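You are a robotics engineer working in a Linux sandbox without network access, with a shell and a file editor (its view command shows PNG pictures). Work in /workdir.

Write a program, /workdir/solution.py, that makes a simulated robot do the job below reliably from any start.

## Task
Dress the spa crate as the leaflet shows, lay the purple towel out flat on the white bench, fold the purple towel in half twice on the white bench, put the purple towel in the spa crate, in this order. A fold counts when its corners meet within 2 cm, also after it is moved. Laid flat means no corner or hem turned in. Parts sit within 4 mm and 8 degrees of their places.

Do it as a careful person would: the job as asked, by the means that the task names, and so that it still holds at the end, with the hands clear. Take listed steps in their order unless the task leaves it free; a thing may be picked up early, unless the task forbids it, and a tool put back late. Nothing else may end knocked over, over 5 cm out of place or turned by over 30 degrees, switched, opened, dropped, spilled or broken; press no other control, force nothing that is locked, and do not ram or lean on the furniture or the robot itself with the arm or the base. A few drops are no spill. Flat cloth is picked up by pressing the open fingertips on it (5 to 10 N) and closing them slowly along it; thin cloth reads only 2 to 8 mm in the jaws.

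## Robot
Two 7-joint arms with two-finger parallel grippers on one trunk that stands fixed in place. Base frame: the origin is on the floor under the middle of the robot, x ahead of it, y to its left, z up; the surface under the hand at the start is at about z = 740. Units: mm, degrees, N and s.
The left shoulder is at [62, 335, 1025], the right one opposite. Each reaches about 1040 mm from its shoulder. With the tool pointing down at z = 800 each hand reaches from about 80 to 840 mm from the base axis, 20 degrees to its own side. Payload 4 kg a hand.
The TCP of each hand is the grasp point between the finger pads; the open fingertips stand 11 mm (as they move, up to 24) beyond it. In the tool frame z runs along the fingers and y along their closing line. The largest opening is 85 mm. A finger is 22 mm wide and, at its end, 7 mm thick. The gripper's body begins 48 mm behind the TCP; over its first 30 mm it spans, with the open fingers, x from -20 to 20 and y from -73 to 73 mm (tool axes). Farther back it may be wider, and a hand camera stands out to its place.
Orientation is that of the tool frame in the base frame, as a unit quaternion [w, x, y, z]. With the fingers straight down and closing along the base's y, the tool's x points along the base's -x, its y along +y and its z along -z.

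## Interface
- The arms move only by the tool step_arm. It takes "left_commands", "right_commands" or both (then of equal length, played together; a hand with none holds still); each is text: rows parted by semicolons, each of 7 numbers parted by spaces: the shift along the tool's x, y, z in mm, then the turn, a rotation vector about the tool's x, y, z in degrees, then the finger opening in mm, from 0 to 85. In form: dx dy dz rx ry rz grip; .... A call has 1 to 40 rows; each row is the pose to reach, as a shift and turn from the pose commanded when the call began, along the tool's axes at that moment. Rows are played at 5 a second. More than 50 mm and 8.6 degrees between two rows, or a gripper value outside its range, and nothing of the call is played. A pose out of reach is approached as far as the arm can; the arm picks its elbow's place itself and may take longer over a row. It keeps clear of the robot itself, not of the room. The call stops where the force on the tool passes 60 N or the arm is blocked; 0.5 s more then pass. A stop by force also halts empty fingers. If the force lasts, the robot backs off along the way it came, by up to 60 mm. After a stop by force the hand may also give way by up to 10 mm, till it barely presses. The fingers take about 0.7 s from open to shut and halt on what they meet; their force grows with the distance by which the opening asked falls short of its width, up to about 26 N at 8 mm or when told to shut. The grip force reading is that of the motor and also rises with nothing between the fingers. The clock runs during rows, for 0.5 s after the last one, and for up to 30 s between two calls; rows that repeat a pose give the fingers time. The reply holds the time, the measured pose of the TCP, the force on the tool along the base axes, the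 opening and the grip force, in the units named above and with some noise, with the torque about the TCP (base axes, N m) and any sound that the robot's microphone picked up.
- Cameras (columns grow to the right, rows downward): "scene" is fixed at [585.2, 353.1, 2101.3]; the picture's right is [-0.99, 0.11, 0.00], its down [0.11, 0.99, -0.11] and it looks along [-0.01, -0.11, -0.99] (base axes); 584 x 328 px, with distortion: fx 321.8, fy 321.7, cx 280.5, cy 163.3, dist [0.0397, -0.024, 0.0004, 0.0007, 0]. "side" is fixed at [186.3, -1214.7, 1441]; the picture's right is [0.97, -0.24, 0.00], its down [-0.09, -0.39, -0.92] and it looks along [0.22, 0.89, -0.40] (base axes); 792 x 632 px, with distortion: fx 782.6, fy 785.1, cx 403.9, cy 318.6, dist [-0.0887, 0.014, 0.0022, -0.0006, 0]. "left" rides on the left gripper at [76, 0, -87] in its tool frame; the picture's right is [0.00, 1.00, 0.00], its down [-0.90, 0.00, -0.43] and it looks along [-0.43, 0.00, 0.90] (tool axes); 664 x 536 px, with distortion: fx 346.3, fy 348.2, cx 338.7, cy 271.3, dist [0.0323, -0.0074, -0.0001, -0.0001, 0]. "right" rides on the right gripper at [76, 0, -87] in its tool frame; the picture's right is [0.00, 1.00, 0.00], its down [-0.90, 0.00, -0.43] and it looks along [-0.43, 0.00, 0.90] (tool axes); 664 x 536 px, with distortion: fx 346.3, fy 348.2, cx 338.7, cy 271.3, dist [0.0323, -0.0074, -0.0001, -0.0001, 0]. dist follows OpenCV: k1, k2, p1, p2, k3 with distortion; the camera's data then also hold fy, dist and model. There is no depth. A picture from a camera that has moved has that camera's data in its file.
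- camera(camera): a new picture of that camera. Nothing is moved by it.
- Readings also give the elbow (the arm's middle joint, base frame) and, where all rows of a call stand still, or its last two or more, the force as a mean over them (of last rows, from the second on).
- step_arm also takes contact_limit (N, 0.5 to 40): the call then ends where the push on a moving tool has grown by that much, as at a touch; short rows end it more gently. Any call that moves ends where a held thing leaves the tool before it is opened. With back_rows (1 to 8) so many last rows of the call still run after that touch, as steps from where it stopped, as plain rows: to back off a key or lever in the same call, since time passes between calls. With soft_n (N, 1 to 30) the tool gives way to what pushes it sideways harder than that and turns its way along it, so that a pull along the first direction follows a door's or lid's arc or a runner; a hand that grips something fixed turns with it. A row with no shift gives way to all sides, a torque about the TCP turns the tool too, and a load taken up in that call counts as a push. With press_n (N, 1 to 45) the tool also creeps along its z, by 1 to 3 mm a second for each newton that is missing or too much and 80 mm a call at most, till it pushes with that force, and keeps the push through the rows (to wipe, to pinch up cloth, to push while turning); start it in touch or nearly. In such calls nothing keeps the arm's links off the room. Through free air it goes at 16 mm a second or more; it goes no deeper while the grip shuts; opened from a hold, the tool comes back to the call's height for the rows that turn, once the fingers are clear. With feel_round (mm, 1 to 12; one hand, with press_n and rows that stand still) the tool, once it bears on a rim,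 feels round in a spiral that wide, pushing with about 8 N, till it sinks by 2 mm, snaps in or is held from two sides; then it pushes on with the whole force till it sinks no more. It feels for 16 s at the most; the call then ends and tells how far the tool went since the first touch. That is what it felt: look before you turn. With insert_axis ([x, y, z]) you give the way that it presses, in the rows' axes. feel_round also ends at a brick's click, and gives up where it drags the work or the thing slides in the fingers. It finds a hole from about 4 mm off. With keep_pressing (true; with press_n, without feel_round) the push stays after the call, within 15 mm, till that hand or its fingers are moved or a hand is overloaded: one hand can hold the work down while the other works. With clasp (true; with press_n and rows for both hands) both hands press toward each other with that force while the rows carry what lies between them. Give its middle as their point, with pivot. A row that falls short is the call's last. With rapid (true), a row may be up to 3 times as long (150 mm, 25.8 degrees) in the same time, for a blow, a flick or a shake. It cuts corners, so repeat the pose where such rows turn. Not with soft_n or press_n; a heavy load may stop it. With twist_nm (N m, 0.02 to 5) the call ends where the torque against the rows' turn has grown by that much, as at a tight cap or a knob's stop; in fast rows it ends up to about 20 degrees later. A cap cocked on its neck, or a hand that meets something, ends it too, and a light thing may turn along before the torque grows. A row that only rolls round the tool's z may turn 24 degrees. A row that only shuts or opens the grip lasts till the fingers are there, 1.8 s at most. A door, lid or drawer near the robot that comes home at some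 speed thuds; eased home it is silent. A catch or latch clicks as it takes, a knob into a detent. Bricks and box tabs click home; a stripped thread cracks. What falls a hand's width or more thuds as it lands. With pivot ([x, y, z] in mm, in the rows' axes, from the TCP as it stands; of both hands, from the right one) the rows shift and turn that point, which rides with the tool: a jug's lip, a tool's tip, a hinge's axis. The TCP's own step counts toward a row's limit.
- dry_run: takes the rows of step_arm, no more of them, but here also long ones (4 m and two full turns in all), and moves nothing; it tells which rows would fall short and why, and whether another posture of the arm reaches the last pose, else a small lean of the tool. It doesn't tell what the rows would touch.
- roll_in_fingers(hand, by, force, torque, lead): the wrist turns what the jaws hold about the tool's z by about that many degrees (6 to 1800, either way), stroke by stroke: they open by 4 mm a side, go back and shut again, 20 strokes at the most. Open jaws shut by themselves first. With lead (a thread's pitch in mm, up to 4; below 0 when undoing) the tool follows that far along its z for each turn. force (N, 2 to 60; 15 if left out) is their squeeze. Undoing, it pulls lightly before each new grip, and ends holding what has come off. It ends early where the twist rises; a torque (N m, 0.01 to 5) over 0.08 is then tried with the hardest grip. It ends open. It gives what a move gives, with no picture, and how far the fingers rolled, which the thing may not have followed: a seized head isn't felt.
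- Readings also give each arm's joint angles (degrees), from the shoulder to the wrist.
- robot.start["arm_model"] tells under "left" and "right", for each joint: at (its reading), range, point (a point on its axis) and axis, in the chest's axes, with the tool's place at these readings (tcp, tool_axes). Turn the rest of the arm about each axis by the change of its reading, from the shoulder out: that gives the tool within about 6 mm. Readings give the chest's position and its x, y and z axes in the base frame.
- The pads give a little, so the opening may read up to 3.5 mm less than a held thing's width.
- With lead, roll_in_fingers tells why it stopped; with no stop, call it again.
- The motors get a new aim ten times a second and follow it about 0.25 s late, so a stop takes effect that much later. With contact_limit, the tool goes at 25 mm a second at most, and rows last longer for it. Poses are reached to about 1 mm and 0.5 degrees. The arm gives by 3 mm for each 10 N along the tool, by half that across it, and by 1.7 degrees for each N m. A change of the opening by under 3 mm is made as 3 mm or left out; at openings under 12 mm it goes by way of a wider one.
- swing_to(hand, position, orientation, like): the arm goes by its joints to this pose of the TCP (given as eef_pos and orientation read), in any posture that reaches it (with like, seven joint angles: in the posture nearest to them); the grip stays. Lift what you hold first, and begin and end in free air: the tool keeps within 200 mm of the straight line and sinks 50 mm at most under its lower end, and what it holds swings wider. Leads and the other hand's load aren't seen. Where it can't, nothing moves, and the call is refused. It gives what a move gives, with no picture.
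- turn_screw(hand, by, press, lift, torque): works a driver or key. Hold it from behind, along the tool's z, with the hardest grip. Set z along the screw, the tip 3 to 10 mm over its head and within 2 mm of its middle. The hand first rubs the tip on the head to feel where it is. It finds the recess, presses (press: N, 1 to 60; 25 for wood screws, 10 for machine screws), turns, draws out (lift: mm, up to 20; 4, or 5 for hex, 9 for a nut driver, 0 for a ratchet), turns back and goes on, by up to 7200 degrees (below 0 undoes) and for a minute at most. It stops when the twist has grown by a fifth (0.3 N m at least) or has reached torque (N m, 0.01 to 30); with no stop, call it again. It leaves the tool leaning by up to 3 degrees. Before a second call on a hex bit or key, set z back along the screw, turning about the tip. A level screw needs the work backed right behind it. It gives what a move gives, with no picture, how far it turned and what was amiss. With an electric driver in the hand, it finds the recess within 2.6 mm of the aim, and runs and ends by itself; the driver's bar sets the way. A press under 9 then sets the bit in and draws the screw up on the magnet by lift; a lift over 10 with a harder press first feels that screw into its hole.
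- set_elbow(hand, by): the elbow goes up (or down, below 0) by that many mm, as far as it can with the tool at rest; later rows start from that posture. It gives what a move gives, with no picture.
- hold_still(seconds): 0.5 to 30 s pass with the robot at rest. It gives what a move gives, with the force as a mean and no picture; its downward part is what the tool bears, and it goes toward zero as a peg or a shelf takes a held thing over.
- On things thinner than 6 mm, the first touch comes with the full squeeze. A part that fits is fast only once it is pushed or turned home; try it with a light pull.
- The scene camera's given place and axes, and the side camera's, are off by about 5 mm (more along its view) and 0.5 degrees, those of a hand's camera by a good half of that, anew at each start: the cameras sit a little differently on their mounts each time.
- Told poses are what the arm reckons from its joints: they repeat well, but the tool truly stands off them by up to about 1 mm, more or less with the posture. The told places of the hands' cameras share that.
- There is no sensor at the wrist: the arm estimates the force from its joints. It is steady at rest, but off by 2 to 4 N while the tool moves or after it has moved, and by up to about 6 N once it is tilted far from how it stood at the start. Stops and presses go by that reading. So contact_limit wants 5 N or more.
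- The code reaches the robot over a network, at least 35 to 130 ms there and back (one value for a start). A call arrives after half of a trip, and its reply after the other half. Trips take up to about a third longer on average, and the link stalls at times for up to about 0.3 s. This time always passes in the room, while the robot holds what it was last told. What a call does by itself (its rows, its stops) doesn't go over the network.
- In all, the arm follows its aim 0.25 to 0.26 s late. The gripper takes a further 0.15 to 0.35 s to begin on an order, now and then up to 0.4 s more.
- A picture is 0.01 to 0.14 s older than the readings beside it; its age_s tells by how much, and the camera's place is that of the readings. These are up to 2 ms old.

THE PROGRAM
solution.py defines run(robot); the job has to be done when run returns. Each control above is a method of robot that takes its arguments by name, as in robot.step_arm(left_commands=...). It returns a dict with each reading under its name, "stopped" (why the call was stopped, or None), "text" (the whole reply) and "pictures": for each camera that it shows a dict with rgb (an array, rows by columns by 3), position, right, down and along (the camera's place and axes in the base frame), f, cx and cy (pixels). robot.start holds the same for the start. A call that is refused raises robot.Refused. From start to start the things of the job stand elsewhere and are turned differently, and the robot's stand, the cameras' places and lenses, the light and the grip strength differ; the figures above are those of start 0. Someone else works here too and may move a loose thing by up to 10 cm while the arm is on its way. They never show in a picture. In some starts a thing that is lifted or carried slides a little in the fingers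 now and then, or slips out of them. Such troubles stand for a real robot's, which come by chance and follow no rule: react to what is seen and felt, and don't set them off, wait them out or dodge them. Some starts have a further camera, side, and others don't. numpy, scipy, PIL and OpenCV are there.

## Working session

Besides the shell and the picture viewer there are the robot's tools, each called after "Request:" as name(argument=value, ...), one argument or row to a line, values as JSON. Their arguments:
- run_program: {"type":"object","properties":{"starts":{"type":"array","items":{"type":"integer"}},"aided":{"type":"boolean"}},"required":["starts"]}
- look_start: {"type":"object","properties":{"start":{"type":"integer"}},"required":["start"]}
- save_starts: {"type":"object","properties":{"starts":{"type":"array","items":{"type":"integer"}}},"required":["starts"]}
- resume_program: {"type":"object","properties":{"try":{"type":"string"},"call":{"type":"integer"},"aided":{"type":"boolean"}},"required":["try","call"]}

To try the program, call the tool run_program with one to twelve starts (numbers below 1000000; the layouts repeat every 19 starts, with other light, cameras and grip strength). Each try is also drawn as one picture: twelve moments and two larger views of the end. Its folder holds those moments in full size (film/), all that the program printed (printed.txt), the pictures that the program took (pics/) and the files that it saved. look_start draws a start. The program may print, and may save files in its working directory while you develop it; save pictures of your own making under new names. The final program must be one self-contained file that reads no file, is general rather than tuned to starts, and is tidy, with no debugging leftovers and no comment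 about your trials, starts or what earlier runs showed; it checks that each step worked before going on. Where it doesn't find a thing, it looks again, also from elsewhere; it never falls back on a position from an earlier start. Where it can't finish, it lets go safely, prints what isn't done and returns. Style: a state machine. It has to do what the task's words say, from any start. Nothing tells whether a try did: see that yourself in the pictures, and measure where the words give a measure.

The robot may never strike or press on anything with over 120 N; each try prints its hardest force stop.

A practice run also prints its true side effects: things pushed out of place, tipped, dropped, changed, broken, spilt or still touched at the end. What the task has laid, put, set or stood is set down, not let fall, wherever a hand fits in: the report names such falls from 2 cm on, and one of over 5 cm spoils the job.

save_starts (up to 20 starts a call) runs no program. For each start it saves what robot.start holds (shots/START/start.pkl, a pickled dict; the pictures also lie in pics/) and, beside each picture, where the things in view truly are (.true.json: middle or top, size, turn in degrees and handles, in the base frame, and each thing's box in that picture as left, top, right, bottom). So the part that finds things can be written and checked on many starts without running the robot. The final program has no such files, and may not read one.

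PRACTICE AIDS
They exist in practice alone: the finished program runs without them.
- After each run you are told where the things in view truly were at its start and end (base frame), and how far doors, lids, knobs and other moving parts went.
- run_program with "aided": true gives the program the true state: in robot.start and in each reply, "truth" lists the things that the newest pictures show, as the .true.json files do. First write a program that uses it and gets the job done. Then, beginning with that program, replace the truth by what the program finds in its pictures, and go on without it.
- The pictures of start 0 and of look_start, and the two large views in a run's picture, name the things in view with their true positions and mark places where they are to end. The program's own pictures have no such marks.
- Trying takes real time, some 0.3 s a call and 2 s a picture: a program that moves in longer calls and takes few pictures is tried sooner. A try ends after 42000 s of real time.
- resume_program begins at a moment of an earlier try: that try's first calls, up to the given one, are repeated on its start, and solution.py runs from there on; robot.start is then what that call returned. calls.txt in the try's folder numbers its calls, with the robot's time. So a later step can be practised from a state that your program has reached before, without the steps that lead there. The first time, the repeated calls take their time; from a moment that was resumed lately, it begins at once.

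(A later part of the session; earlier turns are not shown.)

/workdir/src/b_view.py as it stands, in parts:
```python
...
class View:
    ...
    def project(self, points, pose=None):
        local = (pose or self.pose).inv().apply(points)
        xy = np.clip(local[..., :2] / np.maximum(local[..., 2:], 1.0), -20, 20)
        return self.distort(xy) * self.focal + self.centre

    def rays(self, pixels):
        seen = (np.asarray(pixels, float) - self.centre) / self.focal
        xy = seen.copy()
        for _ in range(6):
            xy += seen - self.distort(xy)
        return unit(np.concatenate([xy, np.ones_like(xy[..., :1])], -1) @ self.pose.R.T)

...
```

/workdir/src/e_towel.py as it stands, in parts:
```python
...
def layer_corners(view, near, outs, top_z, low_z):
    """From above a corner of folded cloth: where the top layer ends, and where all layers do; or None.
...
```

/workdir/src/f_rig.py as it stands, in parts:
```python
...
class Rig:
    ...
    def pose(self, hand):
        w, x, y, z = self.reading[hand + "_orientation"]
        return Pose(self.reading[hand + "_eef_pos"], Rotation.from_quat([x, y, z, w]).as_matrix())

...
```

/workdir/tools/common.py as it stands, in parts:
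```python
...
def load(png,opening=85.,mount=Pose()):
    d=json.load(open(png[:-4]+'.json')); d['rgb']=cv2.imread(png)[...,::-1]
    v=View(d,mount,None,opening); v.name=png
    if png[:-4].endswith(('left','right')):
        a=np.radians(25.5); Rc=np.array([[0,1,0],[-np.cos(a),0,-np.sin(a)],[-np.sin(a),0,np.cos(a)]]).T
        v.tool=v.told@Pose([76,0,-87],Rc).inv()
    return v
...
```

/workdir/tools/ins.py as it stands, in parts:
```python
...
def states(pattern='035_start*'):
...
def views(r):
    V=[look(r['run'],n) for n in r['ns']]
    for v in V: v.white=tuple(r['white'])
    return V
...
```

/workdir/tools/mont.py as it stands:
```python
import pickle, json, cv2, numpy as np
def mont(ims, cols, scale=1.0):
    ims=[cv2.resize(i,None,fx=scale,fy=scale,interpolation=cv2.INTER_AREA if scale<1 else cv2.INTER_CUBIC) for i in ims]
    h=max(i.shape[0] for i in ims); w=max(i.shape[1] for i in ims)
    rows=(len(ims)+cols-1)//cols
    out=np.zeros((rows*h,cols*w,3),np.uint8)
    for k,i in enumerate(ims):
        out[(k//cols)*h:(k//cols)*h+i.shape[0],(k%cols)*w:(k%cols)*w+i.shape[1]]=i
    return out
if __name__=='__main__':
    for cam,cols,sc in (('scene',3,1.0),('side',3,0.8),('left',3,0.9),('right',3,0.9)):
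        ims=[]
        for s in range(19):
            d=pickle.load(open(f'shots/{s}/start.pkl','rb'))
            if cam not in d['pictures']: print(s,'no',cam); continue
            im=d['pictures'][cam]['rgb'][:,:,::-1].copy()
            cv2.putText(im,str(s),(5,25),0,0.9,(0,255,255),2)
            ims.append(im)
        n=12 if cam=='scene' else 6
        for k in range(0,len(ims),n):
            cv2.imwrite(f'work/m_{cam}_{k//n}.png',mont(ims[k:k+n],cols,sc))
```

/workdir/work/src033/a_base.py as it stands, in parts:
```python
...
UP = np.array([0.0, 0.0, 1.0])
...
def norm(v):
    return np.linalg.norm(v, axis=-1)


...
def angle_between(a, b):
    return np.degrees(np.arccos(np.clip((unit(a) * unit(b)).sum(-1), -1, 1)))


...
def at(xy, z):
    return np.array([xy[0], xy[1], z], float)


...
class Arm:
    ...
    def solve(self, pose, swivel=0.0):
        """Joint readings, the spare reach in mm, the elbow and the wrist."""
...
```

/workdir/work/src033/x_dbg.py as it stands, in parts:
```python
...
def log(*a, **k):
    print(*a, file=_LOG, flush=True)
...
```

```bash
cd /workdir && cat > tools/i4.py <<'EOF'
exec(open('/workdir/tools/ins.py').read())
S=states(); E=[]
for i,r in enumerate(S):
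    V=views(r); z0=740+r['floor']; o=r['k'][3]; L=lambda p:(p-o)@r['outs'].T
    s='%2d %s %2.0f z%2.0f T%+3.0f,%+3.0f'%(i,r['word'][0]+r['word'][-1],r['gap'],o[2]-z0,*L(r['top']))
    t0=V[0].rays(V[0].project(at(r['top'],z0+22))); e0=V[0].pose.p
    for v,w in zip(V[1:],r['ways']):
        if w not in (0,45,90): continue
        seen=layer_corners(v,r['top'],r['outs'],z0+22,z0+3)
        if seen is None: s+=' | None         '; continue
        t1=v.rays(v.project(at(seen[0],z0+22))); ac=[np.eye(3)-np.outer(l,l) for l in (t0,t1)]
        p=np.linalg.solve(sum(ac),ac[0]@e0+ac[1]@v.pose.p); miss=2*norm(ac[0]@(p-e0))
        s+=' | z%3.0f m%2.0f sl%2.0f'%(p[2]-z0,miss,angle_between(t1,-UP))
    print(s)
EOF
python3 tools/i4.py
```

```text
 0 bh 26 z23 T -2, +1 | z 29 m 0 sl37 | z 25 m 2 sl51 | z 25 m 0 sl50
 1 bv 17 z22 T -2, +0 | z 26 m 1 sl35 | z 25 m 1 sl50 | z 25 m 0 sl49
 2 ld 31 z22 T -0, +1 | z 25 m 0 sl34 | z 25 m 1 sl34 | z 25 m 0 sl38
 3 pd 31 z21 T -1, +1 | z 24 m 1 sl34 | z 23 m 1 sl34 | z 25 m 0 sl48
 4 bh  8 z22 T -2, +0 | z 25 m 0 sl34 | z 24 m 0 sl42 | z 25 m 1 sl49
 5 ld 17 z16 T +1, +2 | z 19 m 2 sl37 | z 21 m 1 sl43 | z 24 m 1 sl41
 6 pd 17 z17 T +1, +3 | z 20 m 2 sl40 | z 22 m 1 sl42 | z 23 m 0 sl49
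 7 cv 26 z22 T +1, -0 | z 25 m 0 sl37 | z 24 m 1 sl42 | z 28 m 0 sl57
 8 bh 18 z28 T -3, +1 | z 33 m 3 sl45 | z 28 m 6 sl45 | z 28 m13 sl51
 9 bv 15 z18 T -2, +0 | z 25 m 2 sl43 | z 22 m 2 sl50 | z 20 m 8 sl49
10 ld 22 z14 T +0, +1 | z 21 m 1 sl37 | z 19 m 1 sl47 | z 19 m 2 sl42
11 pd 22 z14 T +1, -1 | z 22 m 0 sl34 | z 21 m 1 sl44 | z 18 m 0 sl52
12 bh 16 z24 T -1, -1 | z 28 m 1 sl37 | z 27 m 1 sl52 | z 27 m 0 sl51
13 bv 13 z24 T -2, -1 | z 27 m 2 sl44 | z 26 m 1 sl51 | z 26 m 0 sl51
14 ld 22 z35 T +2, -0 | z 38 m 2 sl47 | z 38 m 1 sl54 | z 38 m 0 sl42
15 cv 18 z29 T+11, -3 | z 40 m 2 sl48 | z 36 m 6 sl57 | z 33 m 8 sl54
16 pd 21 z20 T +1, -0 | z 22 m 1 sl34 | z 24 m 1 sl33 | z 24 m 1 sl52
17 bh 15 z23 T -2, -0 | z 29 m 1 sl36 | z 27 m 2 sl44 | z 25 m 6 sl50
18 ld 13 z21 T +2, -0 | z 26 m 1 sl39 | z 26 m 1 sl48 | z 25 m 1 sl46
19 pd 14 z20 T +1, +0 | z 23 m 1 sl40 | z 24 m 0 sl50 | z 25 m 0 sl52
20 bh  9 z20 T -1, -0 | z 23 m 0 sl36 | z 23 m 0 sl44 | z 24 m 1 sl44
21 ld 10 z25 T +1, -2 | z 27 m 0 sl45 | z 28 m 1 sl33 | z 37 m 0 sl53
22 pd 14 z20 T +1, -2 | z 23 m 1 sl38 | z 23 m 1 sl40 | z 23 m 0 sl49
23 bh  9 z18 T +1, +2 | z 28 m 0 sl36 | z 23 m 1 sl43 | z 22 m 2 sl43
24 ld 23 z15 T +2, +0 | z 19 m 0 sl35 | z 20 m 0 sl38 | z 34 m 1 sl54
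25 pd 22 z14 T +1, +1 | z 18 m 0 sl44 | z 19 m 2 sl34 | z 22 m 2 sl45
26 cv 21 z11 T +6, +0 | z 18 m 0 sl45 | z 19 m 1 sl34 | z 21 m 1 sl49
27 bh 13 z21 T -1, +4 | z 24 m 1 sl44 | z 25 m 1 sl44 | z 24 m 0 sl50
28 ld 17 z35 T +0, -0 | z 36 m 1 sl41 | z 37 m 0 sl37 | z 38 m 0 sl54
29 pd 16 z33 T +1, +1 | z 35 m 0 sl44 | z 37 m 1 sl40 | z 37 m 1 sl49
30 bh 16 z32 T -0, +0 | z 38 m 1 sl38 | z 34 m 5 sl46 | z 22 m17 sl50
31 bv 14 z26 T +4, +0 | z 40 m 2 sl39 | z 34 m 8 sl45 | z 21 m 9 sl49
32 ld 25 z20 T -0, +1 | z 25 m 1 sl34 | z 23 m 1 sl34 | z 24 m 2 sl38
33 pd 17 z20 T +0, +0 | z 25 m 1 sl40 | z 23 m 3 sl50 | z 22 m 1 sl46
34 cv 18 z21 T -1, +0 | z 25 m 1 sl45 | z 24 m 2 sl55 | z 24 m 1 sl51
35 bh 22 z23 T -2, +1 | z 27 m 0 sl37 | z 25 m 3 sl45 | z 24 m 1 sl43
36 bv 23 z25 T -0, +0 | z 29 m 1 sl45 | z 25 m 5 sl44 | z 23 m 3 sl50
37 ld 21 z24 T -1, +6 | z 29 m 4 sl39 | z 29 m 2 sl49 | z 32 m 1 sl39
38 pd 22 z20 T +0, +6 | z 26 m 4 sl37 | z 26 m 1 sl47 | z 26 m 1 sl46
39 bh 27 z18 T +2, +1 | z 25 m 2 sl36 | z 22 m 3 sl36 | z 20 m 3 sl43
40 bv 36 z23 T +1, +2 | z 28 m 0 sl37 | z 27 m 1 sl36 | z 24 m 1 sl44
41 bh 20 z30 T -2, +0 | z 33 m 0 sl38 | z 31 m 1 sl39 | z 30 m 0 sl45
42 bv 25 z32 T -1, +1 | z 33 m 1 sl38 | z 33 m 0 sl38 | z 33 m 0 sl46
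43 bh  9 z20 T -0, +1 | z 23 m 0 sl35 | z 22 m 0 sl43 | z 23 m 0 sl43
44 ld  8 z18 T +1, -1 | z 22 m 1 sl41 | z 22 m 0 sl52 | z 24 m 1 sl52
45 pd  5 z20 T -2, +3 | z 21 m 3 sl51 | z 24 m 5 sl58 | z 28 m 2 sl52
46 bh 15 z24 T -2, -0 | z 29 m 2 sl35 | z 26 m 3 sl43 | z 29 m 8 sl51
47 bh 29 z34 T -5, +1 | z 37 m 3 sl39 | z 31 m 7 sl46 | z 26 m 1 sl43
48 bv 28 z34 T -5, +2 | z 38 m 4 sl47 | z 30 m 9 sl45 | z 24 m 2 sl50
49 bh 14 z22 T -2, -1 | z 25 m 2 sl35 | z 25 m 1 sl44 | z 24 m 0 sl43
50 ld 26 z28 T -1, +0 | z 41 m20 sl43 | z 31 m 0 sl54 | z 32 m 0 sl52
51 pd 14 z22 T -1, -1 | z 26 m 1 sl45 | z 25 m 1 sl55 | z 25 m 1 sl44
52 bh 38 z44 T -2, +0 | z 25 m 4 sl52 | z 43 m21 sl56 | z 45 m 3 sl57
53 bh 13 z22 T -0, +2 | z 25 m 1 sl52 | z 25 m 1 sl44 | z 24 m 1 sl51
54 bh  9 z21 T -2, -0 | z 24 m 1 sl35 | z 24 m 0 sl43 | z 25 m 0 sl43
55 ld 24 z37 T -0, -0 | z 38 m 1 sl38 | z 39 m 1 sl49 | z 34 m 9 sl50
56 pd 19 z21 T +0, -0 | z 22 m 1 sl33 | z 24 m 1 sl33 | z 24 m 0 sl52
57 bh 11 z23 T -2, -1 | z 24 m 1 sl36 | z 23 m 0 sl44 | z 24 m 0 sl43
58 bh 11 z22 T -1, +3 | z 24 m 2 sl35 | z 24 m 2 sl43 | z 25 m 1 sl43
59 ld 19 z18 T +2, +1 | z 20 m 1 sl43 | z 22 m 0 sl26 | z 20 m 0 sl23
60 cv 32 z 6 T +2, +1 | z 11 m 0 sl47 | z 10 m 0 sl32 | z 10 m 1 sl26
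61 pd 25 z10 T +2, +1 | z 15 m 2 sl37 | z 17 m 0 sl25 | z 16 m 1 sl22
62 bh 11 z22 T +0, +1 | z 28 m 0 sl35 | z 25 m 1 sl43 | z 24 m 1 sl43
63 bh 19 z20 T -2, -0 | z 27 m 2 sl36 | z 24 m 2 sl44 | z 24 m 0 sl43
64 bv 16 z20 T -1, -0 | z 28 m 1 sl36 | z 24 m 1 sl43 | z 24 m15 sl49
65 ld 22 z26 T +2, -1 | z 34 m 1 sl37 | z 31 m 1 sl46 | z 31 m 1 sl35
66 pd 17 z20 T -1, -1 | z 26 m 1 sl34 | z 24 m 1 sl34 | z 24 m 0 sl48
67 bh 15 z25 T -1, -0 | z 31 m 0 sl37 | z 28 m 2 sl44 | z 27 m 0 sl50
68 bv 14 z19 T -1, +2 | z 27 m 1 sl44 | z 26 m 0 sl43 | z 25 m 1 sl49
69 ld 24 z38 T -2, +4 | z 41 m 1 sl35 | z 44 m 1 sl46 | z 43 m19 sl34
70 pd 28 z25 T +1, +3 | z 32 m 0 sl35 | z 32 m 2 sl34 | z 31 m 1 sl51
71 bh 23 z25 T -5, +4 | z 29 m 1 sl37 | z 26 m 2 sl45 | z  9 m26 sl46
72 bv 17 z25 T -4, +2 | z 31 m 1 sl37 | z 27 m 2 sl51 | z 26 m 0 sl50
73 bh 11 z21 T -3, +2 | z 26 m 0 sl35 | z 26 m 1 sl43 | z 25 m 1 sl43
74 ld 12 z20 T +0, +1 | z 23 m 0 sl36 | z 24 m 1 sl46 | z 26 m 1 sl48
75 pd 13 z20 T +1, -1 | z 26 m 2 sl33 | z 24 m 0 sl41 | z 23 m 0 sl52
76 bh 34 z24 T -2, -1 | z 29 m 2 sl38 | z 27 m 3 sl52 | z 25 m 1 sl50
77 bv 32 z21 T -2, +0 | z 25 m 1 sl45 | z 25 m 0 sl51 | z 27 m 0 sl50
```

```bash
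cd /workdir && head -5 keep/035_start420/calls.txt | cut -c1-200; sed -n 100,112p keep/035_start420/calls.txt | cut -c1-140; sed -n 1,164p src/x_dbg.py | cut -c1-220 | head -75
```

```text
1 1.2 s step_arm
2 2.8 s set_elbow
3 8.0 s step_arm
4 9.0 s swing_to
5 9.8 s swing_to
100 257.3 s camera
101 259.5 s step_arm
102 262.1 s step_arm
103 263.1 s step_arm
104 264.9 s step_arm
105 265.0 s camera
106 267.2 s step_arm
107 269.8 s step_arm
108 270.8 s step_arm
109 272.0 s step_arm
110 278.3 s step_arm
111 282.5 s step_arm
112 282.6 s camera


import time as _time, json as _json, traceback as _tb
_LOG = open('log.txt', 'a')
np.set_printoptions(suppress=True, linewidth=200, precision=1)
def log(*a, **k):
    print(*a, file=_LOG, flush=True)
T0 = _time.time()
KNOWN = {}; LOOKS = []; CALLS = [0]
NAMES = {'jar': 'bath salts jar', 'bottle': 'citrus lotion bottle', 'candle': 'red votive candle', 'soap': 'guest soap', 'bow': 'yellow clip bow'}
def body(t):
    x = heading(t['yaw']); a = np.radians(t['tilt'])
    z = np.cos(a) * UP + np.sin(a) * heading(t['yaw'] - 90)
    return Pose(t['centre'], np.stack([x, np.cross(z, x), z], -1))
class Spy:
    def __init__(self, robot):
        self._r = robot; self.start = robot.start; self.Refused = robot.Refused; self.learn(robot.start); self.t = 0
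    def learn(self, r):
        for t in r.get('truth', []):
            if 'centre' in t: KNOWN[t['name']] = t
    def __getattr__(self, name):
        def call(**k):
            CALLS[0] += 1
            try: r = getattr(self._r, name)(**k)
            except self.Refused as e: log('    REFUSED', name, str(e)[:150]); raise
            self.learn(r); self.t = r.get('time', self.t); text = r.get('text', '')
            flags = [w for w in ('out of reach', 'leant', 'left the tool', 'heard') if w in text]
            if (r.get('stopped') or flags) and name != 'set_elbow':
                hands = [h for h in HANDS if h + '_commands' in k or k.get('hand') == h]
                log('    #%d %s' % (CALLS[0], name), (r.get('stopped') or '').replace('stopped in ', '').replace('the force on the tool changed', 'touch')[:42], flags, [l for l in text.split('\n') if 'heard' in l or 'lea
            if 'left_elbow' in r and norm(np.array(r['left_elbow']) - (-221, 418, 1436)) < 240: log('    elbow #%d' % CALLS[0], r['left_elbow'], r['left_eef_pos'])
            if name == 'swing_to' and self.t > 14: log('    #%d' % CALLS[0], name, k.get('hand'))
            return r
        return call
_look = Rig.look
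def look(self, camera):
    v = _look(self, camera); v.n = CALLS[0]
    m = self.mount.get(camera, Pose())
    LOOKS.append(dict(n=v.n, camera=camera, opening=v.opening, mount=[m.p.tolist(), m.R.tolist()], truth=dict(KNOWN)))
    _json.dump(LOOKS, open('looks.json', 'w'))
    return v
Rig.look = look
def err(part, pose):
    t = KNOWN.get(NAMES[part.name])
    if not t or pose is None: return 'none' if pose is None else str(pose.p)
    B = body(t); return 'err %s dz %.0f dx %.0f' % (pose.p - B.p, angle_between(pose.R[:, 2], B.R[:, 2]), 0 if part.round else angle_between(pose.R[:, 0], B.R[:, 0]))
_follow = follow_part
def follow_part(part, view, pose, *a, **k):
    r = _follow(part, view, pose, *a, **k)
    log('    follow #%d' % view.n, part.name, 'from', err(part, pose), '->', err(part, r)); return r
_pose_part = pose_part
def pose_part(part, patches, s):
    r = _pose_part(part, patches, s); t = KNOWN.get(NAMES[part.name])
    bad = t and (norm(r[0].p - t['centre']) > 4 or angle_between(r[0].R[:, 2], body(t).R[:, 2]) > 8)
    if bad and r[1] < 1 and len(patches) > 1 or part is getattr(JOB[0], 'part', None): log('    pose', [p.view.n for p in patches], part.name, err(part, r[0]), '%.1f' % r[1], 'BAD' if bad else '')
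    return r
_fit_crate = fit_crate
def fit_crate(views, crate, calibrate=False, covers=None):
    r = _fit_crate(views, crate, calibrate, covers); t = KNOWN.get('spa crate')
    if len(views) == 3 or (not calibrate and (r[2] < 0.75 * r[3] or r[2] < 70 or t and norm(r[0].p[:2] - t['centre'][:2]) > 2)):
        log('    crate', [v.n for v in views], 'err', (r[0].p - t['centre'])[:2] if t else r[0].p, 'share %d/%d' % r[2:], *(['mount', r[1].p] if calibrate else []))
    return r
JOB = [None]
def drive(job, state, limit=520):
    JOB[0] = job
    try:
        while state and _time.time() - T0 < limit:
            extra = ''
            if state.__name__ == 'take':
                t = job.transfer; a = job.scene.loose[job.part] @ t.grasp
                extra = '%s merit %.0f seat %s lean %.0f open %.0f hold %s %s' % (t.hand, t.merit, t.to_seat, angle_between(a.R[:, 2], -UP), t.take_opening, t.grasp.p, '' if t.to_seat else t.goal.p)
            if state.__name__ not in ('choose_part', 'plan', 'study', 'let_down', 'hold_up', 'measure_fold'):
                log('%s #%d t=%.0f real=%.0f' % (state.__name__, CALLS[0], job.rig.robot.t, _time.time() - T0), getattr(getattr(job, 'part', None), 'name', ''), extra)
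            try: state = state()
            except Lost:
```

```bash
cd /workdir && cat > tools/i5.py <<'EOF'
exec(open('/workdir/tools/common.py').read())
D=pickle.load(open('/workdir/work/ins.pkl','rb'))
def plane(v,rays,z): return v['eye']+rays*((z-v['eye'][2])/rays[:,2])[:,None]
def tri(e0,t0,e1,t1):
    ac=[np.eye(3)-np.outer(l,l) for l in (t0,t1)]
    p=np.linalg.solve(sum(ac),ac[0]@e0+ac[1]@e1); return p,2*norm(ac[0]@(p-e0))
def spread(P): return max(norm(a[:2]-b[:2]) for a in P for b in P)
rows=[]
for i,d in enumerate(D):
    z0=740+d['floor']; o=d['k'][3]; L=lambda p:(p-o)@d['outs'].T
    V=[v for v in d['views'] if v['way'] in ('top',0,45,90)]
    T=L(d['top']); top=[T]+[q for q in L(plane(V[0],V[0]['rays'],z0+12)) if norm(q-T)<40]
    e1=max(spread(top),max(d['proud']))
    tp=[]
    for a,b in combinations(V[1:],2):
        for ra,rb in product(a['rays'],b['rays']):
            p,m=tri(a['eye'],ra,b['eye'],rb)
            if m<2 and -1<p[2]-z0<28 and norm(L(p)-T)<36: tp.append(np.r_[L(p),p[2]-z0])
    e2=max(e1,spread(top+[p[:2] for p in tp]))
    # feet
    f=[]
    for v,k in ((V[1],0),(V[3],1)):
        q=L(plane(v,v['rim'],z0+3))-T; sel=(q[:,1-k]>-25)&(q[:,1-k]<15)
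        f.append(q[sel,k].max()+T[k] if sel.any() else np.nan)
    rows.append((i,d['word'],d['gap'],e1,e2))
    print('%2d %s %2.0f e1 %2.0f e2 %2.0f %s z%2.0f'%(i,d['word'][0]+d['word'][-1],d['gap'],e1,e2,'<<<' if e2<d['gap']-2.5 else '>>>' if e2>d['gap']+3 else '   ',o[2]-z0),' '.join('%+3.0f,%+3.0f'%tuple(L(k)) for k in d['k'][:3]),'foot %+3.0f,%+3.0f'%tuple(f),' '.join('%+.0f,%+.0f,%.0f'%tuple(p) for p in tp) if abs(e2-d['gap'])>2.5 else '')
EOF
python3 tools/i5.py
```

```text
 0 bh 26 e1 26 e2 26     z23 +18,+11 +24,+12 +10, +8 foot +21,+13 
 1 bv 17 e1 18 e2 21 >>> z22  +8, +4 +17, +2  +5, +3 foot +15, +3 +16,+2,6 +16,+2,7 +8,+5,4 +16,+12,16 +16,+2,6
 2 ld 31 e1 30 e2 30     z22 +29,+10 +20,+13  +9, +7 foot +20, +6 
 3 pd 31 e1 31 e2 31     z21 +30, +9 +24, +7 +12, +6 foot +24, +4 
 4 bh  8 e1  8 e2  8     z22  +5, +6  +1, +5  +5, +2 foot  +6, +7 
 5 ld 17 e1 12 e2 13 <<< z16 -16, +7 -10, +7  -1, +3 foot  -5, +4 -11,+8,8 -1,+3,10 -10,+8,10 -2,+3,10 -10,+9,10 -2,+3,10
 6 pd 17 e1 10 e2 21 >>> z17 -14,+10  -8, +8  +1, +3 foot  -4, +8 -16,+8,0 -7,+8,9 -1,+2,9 -9,+9,7 -16,+8,1 -9,+2,-0 -1,+2,8 -8,+15,13 -0,+21,26 -16,+9,2 -9,+7,5 -1,+14,19 -1,+2,7
 7 cv 26 e1 11 e2 26     z22 -26, +5  -6, +6  +0, +0 foot  -5, -2 
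 8 bh 18 e1 19 e2 20     z28  +7, +8  +3, +4 +11,-10 foot  +7, +9 
 9 bv 15 e1 16 e2 16     z18  +1, -0  +1, -1  +7,-14 foot  +1, +1 
10 ld 22 e1 25 e2 46 >>> z14  +6, -2  +6, -3 +15,-16 foot  +9, -4 +22,-6,26 +5,-3,2 +7,-4,4 +16,-19,12 +16,-15,16 -24,-6,4 -14,+3,16 -15,-4,6 +7,-2,5
11 pd 22 e1 12 e2 12 <<< z14  +6, +1  +8, -1 +13,-18 foot  +9, +0 +8,+0,5 +6,+0,3 +6,-3,1
12 bh 16 e1 17 e2 18     z24 +14, +3 +16, +2 +14, -2 foot +14, +3 
13 bv 13 e1 13 e2 14     z24  +9, -0 +12, -2 +12, -3 foot  +9, +1 
14 ld 22 e1 13 e2 22     z35  +4,-22 +12, -5 +10, -4 foot +14,-10 
15 cv 18 e1 12 e2 12 <<< z29  -3,-18  +9, -6  +8, -4 foot +10, -8 +9,-7,2 +5,-4,7
16 pd 21 e1 18 e2 21     z20 +10, -8 +19, -8 +15, -5 foot +17,-16 
17 bh 15 e1 12 e2 16     z23  -3, +4  +0, -5  +8, -6 foot  -0, +6 
18 ld 13 e1 13 e2 13     z21  +7, -5  +4,-10 +10, -8 foot  +7, -5 
19 pd 14 e1 17 e2 17     z20  +7, -6  +6,-12  +9,-11 foot  +8, -6 +14,-8,13 +6,-7,2 +8,-7,4 +8,-5,5
20 bh  9 e1 12 e2 12     z20  +5, +2  +8, -1  +9, +3 foot  +7, +6 +4,+3,-1 +6,+3,1 +11,+2,11 +6,+5,3
21 ld 10 e1  9 e2 13     z25  -7, +7  -0, +2  -1, +6 foot  -6,-45 -7,+7,7 +5,+7,21
22 pd 14 e1 11 e2 17     z20  +5, +0 +12, -7 +10, -1 foot  +7,-13 +17,+1,23 +13,-6,12 +11,+0,14 +11,-7,8 +11,-11,4
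23 bh  9 e1  4 e2  4 <<< z18  -1, +1  +2, -7  +2, -4 foot  +1, +4 -0,+0,1 -1,+0,1 -1,+0,1
24 ld 23 e1 18 e2 22     z15 -16, +9  +0, -7  +0, -4 foot  +0, +1 
25 pd 22 e1 14 e2 25 >>> z14 -12, +7  +3, -9  +3, -5 foot  -0, +5 -5,-6,2 +7,-5,13 -12,+6,5 +7,+5,25 +1,-0,14 +11,+0,24 +2,-5,8 -13,+6,4 +2,+6,19 +2,+0,14 -13,+5,2 +2,+0,14 +2,-10,2
26 cv 21 e1  2 e2 29 >>> z11 -15, +4  +0,-11  +2, -7 foot  -0, -9 -14,+4,6 +1,-1,9 +7,-16,11 +7,+3,26
27 bh 13 e1 12 e2 12     z21 +10, +1  +7, -7 +11, -6 foot +13, +5 
28 ld 17 e1 18 e2 20     z35  -1, +1  -2,-10  +9,-13 foot  +3, -8 -2,+1,10 +11,-14,13 -0,+1,12 -0,+2,13
29 pd 16 e1 19 e2 31 >>> z33  -1, -1  -3,-11  +8,-14 foot  +4, -5 -1,-2,9 +9,-15,10 +8,-2,22 -2,-2,8 +8,-15,9 +8,-16,9 -18,-2,8 -10,+4,20 -2,-2,7
30 bh 16 e1 19 e2 19     z32  +9, +9  +9, +6 +16, -3 foot +10,+10 
31 bv 14 e1 13 e2 16     z26  +3, +2  +5, -0 +13, -5 foot  +6, +2 
32 ld 25 e1 26 e2 28     z20 +19, +7  -6,+13 +10, +2 foot +16,+10 -6,+14,7 -8,+14,5 +18,+8,5 +18,+7,1 -9,+12,3
33 pd 17 e1 16 e2 16     z20 +13, +5  -1,+11 +11, -2 foot +13, +8 
34 cv 18 e1 12 e2 24 >>> z21 +11, +2  -1,+10 +12, -3 foot  +9, +6 +22,+4,21 +8,+4,1 +10,+4,5
35 bh 22 e1 24 e2 24     z23 +19, +5 +21, -2 +20, -8 foot +21, +7 +19,+5,2 +18,+5,1 +18,+5,2 +18,+4,0 +18,+5,1
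36 bv 23 e1 21 e2 21     z25 +13, +1 +18, -6 +20,-11 foot +19, +3 
37 ld 21 e1 23 e2 25 >>> z24  -1, +6  +7, +0 +12,-11 foot  +8, +7 +7,+2,5 +15,-10,11 -2,+8,4 +7,+8,17 +7,+1,6 +14,-10,10 -2,+6,-0 +7,+2,6 +13,-12,9
38 pd 22 e1 24 e2 26 >>> z20  +1, +6  +9, -0 +14,-12 foot  +8, +7 -1,+8,3 +7,-0,5 -0,+8,3 +8,+8,15 +8,+0,6 +8,+2,7 -0,+9,4
39 bh 27 e1 28 e2 28     z18  -9, +8  -5,+12  +8,-11 foot  +2,+12 
40 bv 36 e1 15 e2 24 <<< z23 -26,-24  -8, +4  +7,-11 foot  +2, +6 -7,+8,4 +7,-10,9 -7,+8,4 +6,-11,9 +6,-11,10 -7,+8,4
41 bh 20 e1 21 e2 22     z30  +4,+11  +5,+14 +17, -2 foot  +7,+15 
42 bv 25 e1 21 e2 23 <<< z32 -11, -8  +2, +8 +14, -7 foot  +4, +7 +2,+12,7 +13,-7,16 +3,+12,9 +14,-7,17 +14,-6,18 +3,+12,9
43 bh  9 e1  4 e2 10     z20  -3, +3  +4, -3  +2, -2 foot  +2, +7 
44 ld  8 e1  9 e2 14 >>> z18  -7, +2  -5, +6  -6, +4 foot  -7, +2 -7,+5,7 -6,+1,2 +1,-6,12
45 pd  5 e1  2 e2  6     z20  -4, +2  -2, +4  -4, +3 foot  -2, +2 
46 bh 15 e1 10 e2 10 <<< z24  -2, +7  +5, +6  +7, -5 foot  +2, +8 +5,+7,9 +4,+7,9 +4,+6,8
47 bh 29 e1 36 e2 36 >>> z34 +21, +9 +17, +9 +28, -7 foot +20,+13 +21,+10,5 +20,+10,5 +20,+9,4
48 bv 28 e1 32 e2 32 >>> z34 +16, +5 +16, +6 +25,-12 foot +16, +9 +15,+5,3 +16,+5,4 +16,+6,5
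49 bh 14 e1 16 e2 17     z22  +9,+12  +7, +8 +10, +1 foot  +8,+11 
50 ld 26 e1 27 e2 32 >>> z28 -13,+23  -6,+19  +2, +8 foot  -4,+21 -14,+25,6 -5,+21,6 +2,+24,26 -14,+25,6 -5,+21,6 -5,+32,17 -14,+25,5 -5,+22,7
51 pd 14 e1 13 e2 14     z22  +3, +6 +11, +2  +9, -6 foot  +9, +6 
52 bh 38 e1 15 e2 16 <<< z44 +11, +3 +10, +8 -19,-15 foot +15, +5 +11,+11,14 +12,+4,7
53 bh 13 e1  8 e2  8 <<< z22  +6, -4  +6,-11  +7,-11 foot  +7, -1 +6,-4,2 +6,-4,2 +6,-3,3
54 bh  9 e1 11 e2 11     z21  +5, +3  +8, +1  +9, +2 foot  +7, +5 
55 ld 24 e1 13 e2 16 <<< z37 -13, -8 +11,-11 +11, -3 foot  +7,-17 +9,-13,5 +13,-3,22 +8,-4,13 +8,-14,4 +7,-14,4 +7,-3,15
56 pd 19 e1 15 e2 16 <<< z21  +6, -4 +15,-11 +14, -5 foot +11,-22 -0,-0,19 +13,-5,11 +15,-5,17 +15,-3,19
57 bh 11 e1 13 e2 14     z23  +3, +1  +7, -6 +11, -3 foot  +5, +2 +3,-1,2 +3,-0,3 +11,+0,18 +11,-5,12 +3,-0,2
58 bh 11 e1  9 e2  9     z22  +3, -1  +5, -9  +6, -2 foot  +4, +1 
59 ld 19 e1  3 e2 10 <<< z18 -11,-10  -2,-19  -0,-10 foot  -0, -5 +1,+1,20 +3,-9,11 +1,+1,19 +1,+1,18
60 cv 32 e1  3 e2  3 <<< z 6 -20,-12 -15,-28 -13,-20 foot  -3, -1 +4,+1,8 +2,+1,7 +2,+0,4
61 pd 25 e1  2 e2  2 <<< z10 -19,-12  -2,-25  -2,-13 foot  +1, -3 +1,-0,10 +1,-0,10 +1,+0,10
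62 bh 11 e1 11 e2 13     z22  +0,+10  +3, +2  +9, +4 foot  +4,+12 +2,+10,5 +11,+2,13 -0,+11,3 +10,+8,19 +10,+2,12 +10,+1,11 -0,+8,0
63 bh 19 e1 21 e2 22     z20 +15, +8 +17, +9 +17, -1 foot +15,+13 +16,+9,4 +19,+9,10
64 bv 16 e1 18 e2 18     z20  +6, +2 +11, +0 +15, -4 foot  +8, +5 +6,+2,2 +12,-2,7 +6,+2,3 +11,+2,10 +7,-2,-1 +12,-1,7 +12,-2,7 +6,+3,4
65 ld 22 e1 22 e2 24     z26  -9,+15  +2,+12 +10, +4 foot +11,+11 
66 pd 17 e1 19 e2 23 >>> z20  +9,+13 +16, +5 +17, +1 foot +15, +9 +9,+12,7 +16,+5,9 +8,+12,6 +14,+12,15 +15,+5,7 +14,+1,3 +14,+4,6 +8,+12,6 +14,+17,19
67 bh 15 e1 18 e2 18     z25 +12, +1  +9, -9 +15, +1 foot +13, +3 
68 bv 14 e1 14 e2 15     z19  +8, -2  +7,-12 +13, +1 foot  +7, -1 
69 ld 24 e1 22 e2 45 >>> z38 +14,-19 +12,-16 +17, -2 foot +14, -7 +16,-20,5 +19,-14,12 -24,-3,10
70 pd 28 e1 30 e2 31     z25 +25,-13 +15,-14 +16, -1 foot +20,-20 
71 bh 23 e1 25 e2 27 >>> z25 +16,+15 +19,+13  +5,+16 foot +18,+19 +14,+15,1 +15,+15,3 +19,+15,9 +15,+17,5
72 bv 17 e1 16 e2 21 >>> z25  +5, +7 +13, +5  -4, +6 foot +10, +8 +11,+5,5 +12,+5,6 +12,+6,7 +4,+8,3 +12,+15,15
73 bh 11 e1 12 e2 12     z21  +1,+10  +6, +1  +8, +8 foot  +2,+10 
74 ld 12 e1 13 e2 13     z20  +7, -0  +4, -7 +12, -0 foot +10, -1 
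75 pd 13 e1 14 e2 14     z20  +9, -0 +10, -8 +12, -3 foot +10, -0 
76 bh 34 e1 37 e2 37 >>> z24 +26, -0 +21, +7 +33, -7 foot +25, +3 +27,-0,6 +25,+6,15 +27,-0,7 +27,-0,7
77 bv 32 e1 33 e2 33     z21 +20, -4 +16, +1 +30,-10 foot +18, +0 
```

```bash
cd /workdir && for d in keep/035_start*; do grep -h "STATE \(laid\|nook\|pulled\|crate-v\)" $d/log.txt | sed "s/^  STATE/${d: -3}/"; done
```

```text
420 laid max 31 -6,-24,3 -15,-21,9 -25,-28,17 -35,-34,22
420 nook max 9 -3,-12,3 -3,-10,18 0,-6,41 -9,-9,41
420 pulled max 31 -8,-30,3 -14,-31,9 -26,-33,17 -38,-38,21
420 laid max 17 -47,-26,4 -42,-26,9 -33,-31,10 -32,-33,16
420 nook max 15 -16,-2,3 -9,-4,6 -3,-9,8 -2,-10,15
420 pulled max 17 -50,-34,3 -44,-36,7 -35,-40,10 -36,-43,17
420 crate-v max 26 -64,-41,3 -45,-39,9 -39,-46,15 -39,-46,22
421 laid max 22 -29,-30,3 -29,-31,9 -20,-44,14 -35,-28,14
421 nook max 22 -8,-11,3 -4,-12,7 -4,-29,11 -5,-7,24
421 pulled max 22 -28,-36,3 -26,-38,9 -21,-55,14 -34,-37,14
421 laid max 22 -36,-47,3 -28,-30,5 -30,-29,13 -40,-25,35
421 crate-v max 18 -44,-53,3 -32,-41,3 -33,-39,10 -41,-35,29
421 nook max 16 -17,-26,8 -4,-29,2 -4,-25,7 -4,-16,26
421 pulled max 21 -22,-44,3 -13,-44,9 -17,-41,14 -32,-36,20
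421 laid max 13 -27,-34,3 -30,-39,9 -24,-37,13 -34,-29,21
421 nook max 15 -6,-15,3 -6,-19,8 -4,-18,13 -5,-4,32
421 pulled max 14 -28,-42,3 -29,-48,9 -26,-47,14 -35,-36,20
422 laid max 10 -39,-31,5 -32,-36,7 -33,-32,14 -32,-38,25
422 nook max 9 -9,-8,3 -4,-16,3 -4,-10,7 -4,-8,26
422 pulled max 14 -30,-40,3 -23,-47,8 -25,-41,14 -35,-40,20
422 laid max 23 -41,-33,4 -24,-48,4 -25,-45,9 -25,-41,15
422 nook max 22 -18,-2,3 -5,-20,3 -3,-16,8 -7,-10,11
422 pulled max 22 -53,-33,4 -37,-49,4 -38,-45,10 -41,-40,14
422 crate-v max 21 -61,-40,3 -45,-55,3 -43,-51,8 -46,-44,11
422 laid max 17 -35,-34,11 -35,-45,17 -24,-48,13 -34,-35,35
422 nook max 20 -5,-13,3 -8,-22,10 -3,-27,5 -3,-7,28
422 pulled max 16 -37,-40,9 -38,-50,14 -27,-53,11 -36,-39,33
423 laid max 25 -12,-28,3 -36,-22,9 -21,-33,11 -31,-35,20
423 nook max 15 -3,-15,2 -9,-2,12 -3,-15,8 -4,-10,25
423 pulled max 17 -24,-33,3 -38,-27,9 -27,-40,14 -37,-38,20
423 crate-v max 18 -29,-40,3 -40,-32,9 -28,-44,12 -40,-42,21
423 laid max 21 -36,-27,3 -28,-33,5 -23,-44,9 -35,-33,24
423 nook max 21 -8,-10,3 -4,-16,3 -3,-30,5 -3,-13,29
423 pulled max 22 -35,-33,3 -27,-39,7 -22,-51,11 -36,-39,20
425 laid max 8 -35,-36,3 -33,-32,9 -34,-34,15 -28,-38,18
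425 nook max 4 -8,-7,3 -5,-4,8 -6,-5,14 -4,-8,18
425 pulled max 5 -39,-37,3 -37,-36,9 -39,-36,15 -35,-40,20
427 laid max 172 -197,-37,12 -29,-30,3 -26,-45,9 -33,-39,20
427 laid max 26 -41,-33,5 -34,-37,4 -26,-48,11 -28,-56,28
427 nook max 12 -11,-2,3 -4,-6,3 -4,-12,10 -10,-3,27
427 pulled max 14 -38,-26,3 -30,-30,7 -32,-38,16 -41,-32,22
430 laid max 24 -44,-40,3 -21,-43,8 -21,-35,19 -32,-32,37
430 nook max 16 -10,-15,3 -4,-24,3 -3,-15,7 -4,-8,28
430 pulled max 19 -23,-40,3 -13,-48,9 -15,-41,15 -29,-36,21
431 laid max 19 -43,-35,5 -34,-43,3 -33,-35,8 -32,-25,18
431 crate-v max 32 -58,-50,4 -53,-66,3 -51,-58,3 -38,-38,6
431 nook max 28 -22,-23,5 -19,-40,3 -18,-31,3 -4,-16,3
431 pulled max 25 -47,-44,3 -31,-57,3 -30,-45,3 -28,-32,10
432 laid max 22 -46,-18,5 -35,-20,3 -26,-28,7 -37,-32,26
432 nook max 15 -11,-5,3 -6,-13,2 -4,-18,8 -1,-15,38
432 pulled max 17 -24,-28,3 -16,-35,7 -16,-40,14 -32,-41,20
435 laid max 24 -22,-43,3 -24,-40,20 -19,-26,29 -36,-24,38
435 nook max 30 -3,-43,3 -8,-31,5 -3,-19,4 -3,-13,28
435 pulled max 28 -9,-50,9 -19,-51,14 -18,-38,19 -34,-37,25
435 laid max 12 -28,-33,3 -31,-40,9 -23,-33,14 -35,-33,20
435 nook max 12 -6,-13,3 -8,-20,10 -3,-15,9 -4,-9,30
435 pulled max 13 -25,-36,3 -24,-44,9 -22,-39,15 -34,-36,20
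```

```bash
cd /workdir && cat > tools/dur.py <<'EOF'
import glob,re,sys,collections,numpy as np
T=collections.defaultdict(list); tot=[]
for d in sorted(glob.glob('/workdir/keep/%s_start*'%sys.argv[1])):
    ev=[(m[1],int(m[2]),int(m[3]),int(m[4])) for l in open(d+'/log.txt') for m in [re.match(r'(\w+) #(\d+) t=(\d+) real=(\d+)',l)] if m]
    for a,b in zip(ev,ev[1:]): T[a[0]].append(np.subtract(b[1:],a[1:]))
    tot.append((d[-3:],ev[-1][2],ev[-1][3],'%.1f'%(ev[-1][3]/ev[-1][2])))
for k,v in T.items(): v=np.array(v); print('%-16s n=%3d calls %5.1f t %5.1f real %5.0f  total real %6.0f'%(k,len(v),*v.mean(0),v[:,2].sum()))
print(tot)
EOF
python3 tools/dur.py 035; grep -h "^[a-z_]* #" keep/035_start428/log.txt | awk '{printf "%s(%s) ", $1, substr($3,3)}'; echo;  grep -h "^[a-z_]* #" keep/035_start436/log.txt | awk '{printf "%s(%s) ", $1, substr($3,3)}'
```

```text
start            n= 12 calls  32.1 t  78.2 real   122  total real   1464
hang             n= 72 calls   8.8 t  20.0 real    72  total real   5165
catch            n= 69 calls  10.9 t  36.8 real   155  total real  10715
lay_out          n= 65 calls  11.7 t  30.1 real   112  total real   7275
spread           n= 84 calls  16.3 t  39.0 real   103  total real   8634
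fold_lengthwise  n= 30 calls  18.9 t  38.9 real    91  total real   2740
lay_again        n= 72 calls  13.0 t  22.9 real    59  total real   4253
fold_across      n= 27 calls  31.0 t  53.1 real   136  total real   3661
stow             n= 23 calls  12.3 t  32.8 real   159  total real   3666
square_up        n=  8 calls  41.5 t  71.2 real   132  total real   1057
fetch            n=  8 calls  15.0 t  32.1 real   176  total real   1407
start_over       n=  9 calls   4.2 t   4.6 real     5  total real     47
[('420', 1162, 3768, '3.2'), ('421', 1537, 4505, '2.9'), ('422', 1566, 4678, '3.0'), ('423', 1193, 3775, '3.2'), ('425', 1036, 3267, '3.2'), ('427', 1581, 4858, '3.1'), ('428', 1533, 4987, '3.3'), ('430', 1210, 4070, '3.4'), ('431', 1042, 3369, '3.2'), ('432', 1547, 4507, '2.9'), ('435', 1237, 3871, '3.1'), ('436', 1375, 4429, '3.2')]
start(0) hang(78) catch(97) lay_out(125) spread(152) spread(201) fold_lengthwise(242) lay_again(274) lay_again(294) lay_again(311) lay_again(325) lay_again(342) lay_again(362) fold_across(386) start_over(424) hang(430) catch(447) lay_out(488) hang(516) catch(533) lay_out(556) hang(584) catch(602) lay_out(630) spread(659) spread(708) hang(751) catch(772) lay_out(804) spread(832) fold_lengthwise(876) lay_again(910) lay_again(931) fold_across(954) stow(996) start_over(1016) hang(1020) catch(1038) lay_out(1070) hang(1098) catch(1115) lay_out(1152) hang(1180) hang(1197) catch(1221) lay_out(1250) spread(1279) spread(1322) spread(1370) hang(1413) catch(1430) lay_out(1461) spread(1489) spread(1533) 
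start(0) hang(82) catch(100) lay_out(112) spread(141) hang(141) catch(162) lay_out(198) spread(230) spread(283) spread(331) hang(377) catch(393) lay_out(407) spread(437) spread(486) spread(521) fold_lengthwise(563) lay_again(604) lay_again(626) lay_again(646) lay_again(671) lay_again(686) fold_across(707) start_over(770) hang(774) catch(790) lay_out(834) hang(864) catch(888) lay_out(905) spread(935) hang(935) catch(957) lay_out(980) hang(1008) catch(1025) lay_out(1096) spread(1126) spread(1173) fold_lengthwise(1216) lay_again(1254) lay_again(1278) lay_again(1302) lay_again(1326) lay_again(1351) start_over(1375) 
```

```bash
cd /workdir && cat > tools/seq.py <<'EOF'
import glob,re,sys,collections,numpy as np
ab={'hang':'H','catch':'c','lay_out':'l','spread':'S','fold_lengthwise':'F'}
out=collections.defaultdict(list)
for run in sys.argv[1:]:
  for d in sorted(glob.glob('/workdir/keep/%s_start*'%run)):
    ev=[(m[1],int(m[4])) for l in open(d+'/log.txt') for m in [re.match(r'(\w+) #(\d+) t=(\d+) real=(\d+)',l)] if m]
    kind=None; prev=None
    for w,t in ev:
        if w in ('start','start_over','fetch'): kind=w+('-'+prev if w=='start_over' else ''); s=''; t0=t
        elif kind and w in ab:
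            s+=ab[w]
            if w=='fold_lengthwise': out[kind].append((s.replace('Hcl','h'),t-t0)); kind=None
        prev=w
    if kind and s: out[kind].append((s.replace('Hcl','h')+'…',ev[-1][1]-t0))
for k,v in out.items(): print(k,len(v),'mean %.0f'%np.mean([t for _,t in v]),' '.join('%s:%d'%x for x in v))
EOF
python3 tools/seq.py 034 035; grep -n "max 172" -B8 keep/035_start427/log.txt | cut -c1-140; sed -n 75,164p src/x_dbg.py | cut -c1-260
```

```text
start 24 mean 1158 HhhhShSF:2216 hhSF:913 hSF:673 hSF:660 hSSF:866 hSSF:837 hSF:643 hSSF:1019 hSSF:1087 hSSF:747 hSSF:794 hSShSShSF:2473 hSSSHShhSF:1391 hSSF:732 hhhSSF:1302 hhSSF:1106 hSSF:796 hSF:673 hSSF:811 hSShhSSSShSShhShSF:3535 hSSF:788 hhSF:1169 hSF:663 hShSSShSSSF:1901
start_over-lay_again 2 mean 1002 HchSF:1520 hSSF:483
fetch 8 mean 920 HchSF:1053 hSSSSF:966 HchSF:830 hSSF:648 hSSShSF:1053 hHchSF:1388 hSF:638 hSSF:788
start_over-fold_across 3 mean 1158 hSF:438 hhhSShSF:1488 hhShhSSF:1549
start_over-stow 5 mean 1170 hhSF:764 hhHhSSShSS…:1687 hhShShSF:1586 hSSShhSSF:1088 hhSF:727
41-    layers #125 f2 try0 TRUE +7,-1 +9,-12 +2,-7 max 15 z [ 4 10 20 24] undererr -4,-4 toperr -2,-0 proud +8,+6 true +7,+7
42-  STATE bench max 15 0,0,4 7,-1,10 9,-12,20 2,-7,24
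43-  see #138 a0.272 box [146. 222.] PACK 15  -1,+7 -11,+10 -7,+2 z [ 4. 10. 20. 24.]
44-stow #138 t=318 real=941  
45-  pinch #145 ['l [520. 559.] c0@67 lean 0/28 m-3'] [12.2]
46-    crate [148] err [0.9 0. ] share 40/47
47-  release #149 [('l', array([557.,  39., 761.]), 10.9, array([-1.,  2.,  4.]))]
48-square_up #151 t=355 real=1125  
49:    layers #155 f2 try0 TRUE +168,+6 +171,-8 +164,-2 max 172 z [17  8 14 25] undererr -3,-5 toperr -0,+3 proud +7,+6 true +7,+9
50:  STATE laid max 172 -197,-37,12 -29,-30,3 -26,-45,9 -33,-39,20
            except Lost:
                log('  LOST at', [l.strip().split(', ', 1)[1] for l in _tb.format_exc().splitlines() if 'File' in l][1:], [job.rig.opening(h) for h in HANDS]); state = job.let_down
    except Exception:
        log(''.join(_tb.format_exc().splitlines(True)[-6:]))
def dress_report():
    c = KNOWN.get('spa crate')
    if not c: return
    C = Pose(at(c['centre'], 740), turn(UP, c['yaw']))
    for p in PARTS:
        t = KNOWN.get(NAMES[p.name])
        if t: d = (C @ p.seat()).inv() @ body(t); log('RESULT', p.name, d.p, 'tilt', t['tilt'], '' if p.round else 'yaw %.0f' % wrap(d.yaw, 360 if p is BOW else 180))

import os as _os
import re as _re
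_m = _re.search(r'(\d+)_start(\d+)', _os.getcwd()); RUN, START = (int(_m.group(1)), int(_m.group(2))) if _m else (0, 1)
def tcorners():
    t = KNOWN.get('purple towel'); return np.array(t['own_corners']) if t else np.zeros((4, 3))
def tw():
    t = KNOWN.get('purple towel')
    return 'T %s open %.2f top %.0f' % (' '.join('%d,%d,%d' % (c[0], c[1], c[2] - 740) for c in t['own_corners']), t['lies_open'], t['top_z'] - 740) if t else ''
def gaps():
    k = tcorners(); return 'gaps ' + ' '.join('%d%d:%.0f' % (i, j, norm((k[i] - k[j])[:2])) for i, j in combinations(range(4), 2) if norm(k[i] - k[j]) < 90)
LAYERS = [0, 1, 2, 3]
def pack_frame(o):
    F = o.box[0]; q = F.inv().apply(tcorners()).mean(0)
    return F.R[:, 0] * np.sign(q[0]), F.R[:, 1] * (np.sign(q[1]) if abs(q[1]) > 40 else 1)
def offsets(o):
    k = tcorners()[LAYERS]; x, y = pack_frame(o); f = lambda d, s=1: '%+.0f,%+.0f' % (d @ x, s * d @ y)
    if norm(k[0] - k[3]) > 200: return 'STRIP far %s near %s z %s' % (f(k[1] - k[0]), f(k[2] - k[3], -1), k[:, 2] - 740)
    return 'PACK %.0f  %s z %s' % (max(norm((a - b)[:2]) for a in k for b in k), ' '.join(f(c - k[0]) for c in k[1:]), k[:, 2] - 740)
def which(p):
    k = tcorners(); d = norm((k - p)[:, :2] if p[2] < 760 else k - p); return 'c%d@%.0f' % (d.argmin(), d.min())
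_see = TowelHands.see_towel
def see_towel(self):
    o = _see(self); pair, d = o.long_edge()
    if not self.folds and o.is_flat(): LAYERS[:] = [norm(tcorners() - o.corners()[i].place).argmin() for i in (3, 1, 0, 2)]
    log('  see #%d a%.3f box %s' % (CALLS[0], o.area / LONG / SHORT, o.box[1].round()), *([offsets(o)] if self.folds else ['doubt %.1f' % d, [which(t.place) for t in pair or ()], tw()]))
    return o
TowelHands.see_towel = see_towel
_pinch = TowelHands.pinch
def pinch(self, pinches, **k):
    text = ['%s %s %s lean %.0f/%.0f m%.0f' % (h[0], p.spot[:2].round(), which(p.spot), p.lean, p.roll, p.merit) for h, p in pinches.items()]
    try: _pinch(self, pinches, **k)
    finally: log('  pinch #%d' % CALLS[0], text, [self.rig.opening(h) for h in pinches])
TowelHands.pinch = pinch
_mis = Outline.mismatch
def mismatch(self, view, place):
    m = _mis(self, view, place)
    if m > 0.1: log('    mismatch #%d %.2f' % (view.n, m))
    return m
Outline.mismatch = mismatch
_lowest = lowest_point
def lowest_point(views, top):
    r = _lowest(views, top); k = tcorners(); k = k[k[:, 2].argmin()]; log('    lowest #%d' % CALLS[0], k, 'err', None if r is None else (r - k).round()); return r
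_release = TowelHands.release
def release(self, ways, *a, **k):
    log('  release #%d' % CALLS[0], [(h[0], self.held_point(h).round(), self.rig.opening(h), self.rig.force(h).round()) for h in ways]); _release(self, ways, *a, **k)
TowelHands.release = release
_plan_lay = plan_lay
def plan_lay(*a):
    f = _plan_lay(*a); log('  lay at', f.p[:2], '%.0f' % f.yaw); return f
def towel_only(job):
    def start():
        job.survey(); sc = job.scene
        job.towel_place, sc.towel, sc.loose = sc.towel.pose.p, None, {}
        sc.seated = {p: p.seat() for p in PARTS}; job.check_job = None
        return job.study
    return start


def near_ids(job, m):
    k = tcorners()[LAYERS]
    return k if job.folds == 2 else k[[0, 1]] if norm(k[0] - m.under) < norm(k[3] - m.under) else k[[3, 2]]
def f2(v): return '%+.0f,%+.0f' % tuple(v)
_layers = Folder.see_layers
def see_layers(self, m, floor=0):
    r = _layers(self, m, floor); k = near_ids(self, m); low = (k[:self.folds] @ m.outs.T).max(0)
    log('    layers #%d f%d try%d' % (CALLS[0], self.folds, m.tries), 'TRUE', *[f2(m.outs @ (c - k[0])) for c in k[1:]], 'max %.0f' % max(norm((a - b)[:2]) for a in k for b in k), 'z', (k[:, 2] - 740).astype(int), 'undererr', f2(m.outs @ m.under - low),
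        *(['NONE'] if r is None else ['toperr', f2(m.outs @ (m.top - k[-1])), 'proud', f2(r), 'true', f2((k @ m.outs.T).max(0) - m.outs @ k[-1])]))
    return r
Folder.see_layers = see_layers
_under = Folder.see_under
def see_under(self, hand, m, z, within):
    r = _under(self, hand, m, z, within); k = tcorners(); k = k[(k[:, 2] < 762) & (norm((k - m.under)[:, :2]) < 60)]
    log('    under #%d' % CALLS[0], hand[0], r, *[f2(m.outs @ (m.under - c)) for c in k]); return r
Folder.see_under = see_under
_sb = Dresser.see_bow_in_hand
def see_bow_in_hand(self, view):
    a = view.tool @ self.in_hand; _sb(self, view); log('    inhand #%d' % view.n, err(BOW, a), '->', err(BOW, view.tool @ self.in_hand))
Dresser.see_bow_in_hand = see_bow_in_hand
```

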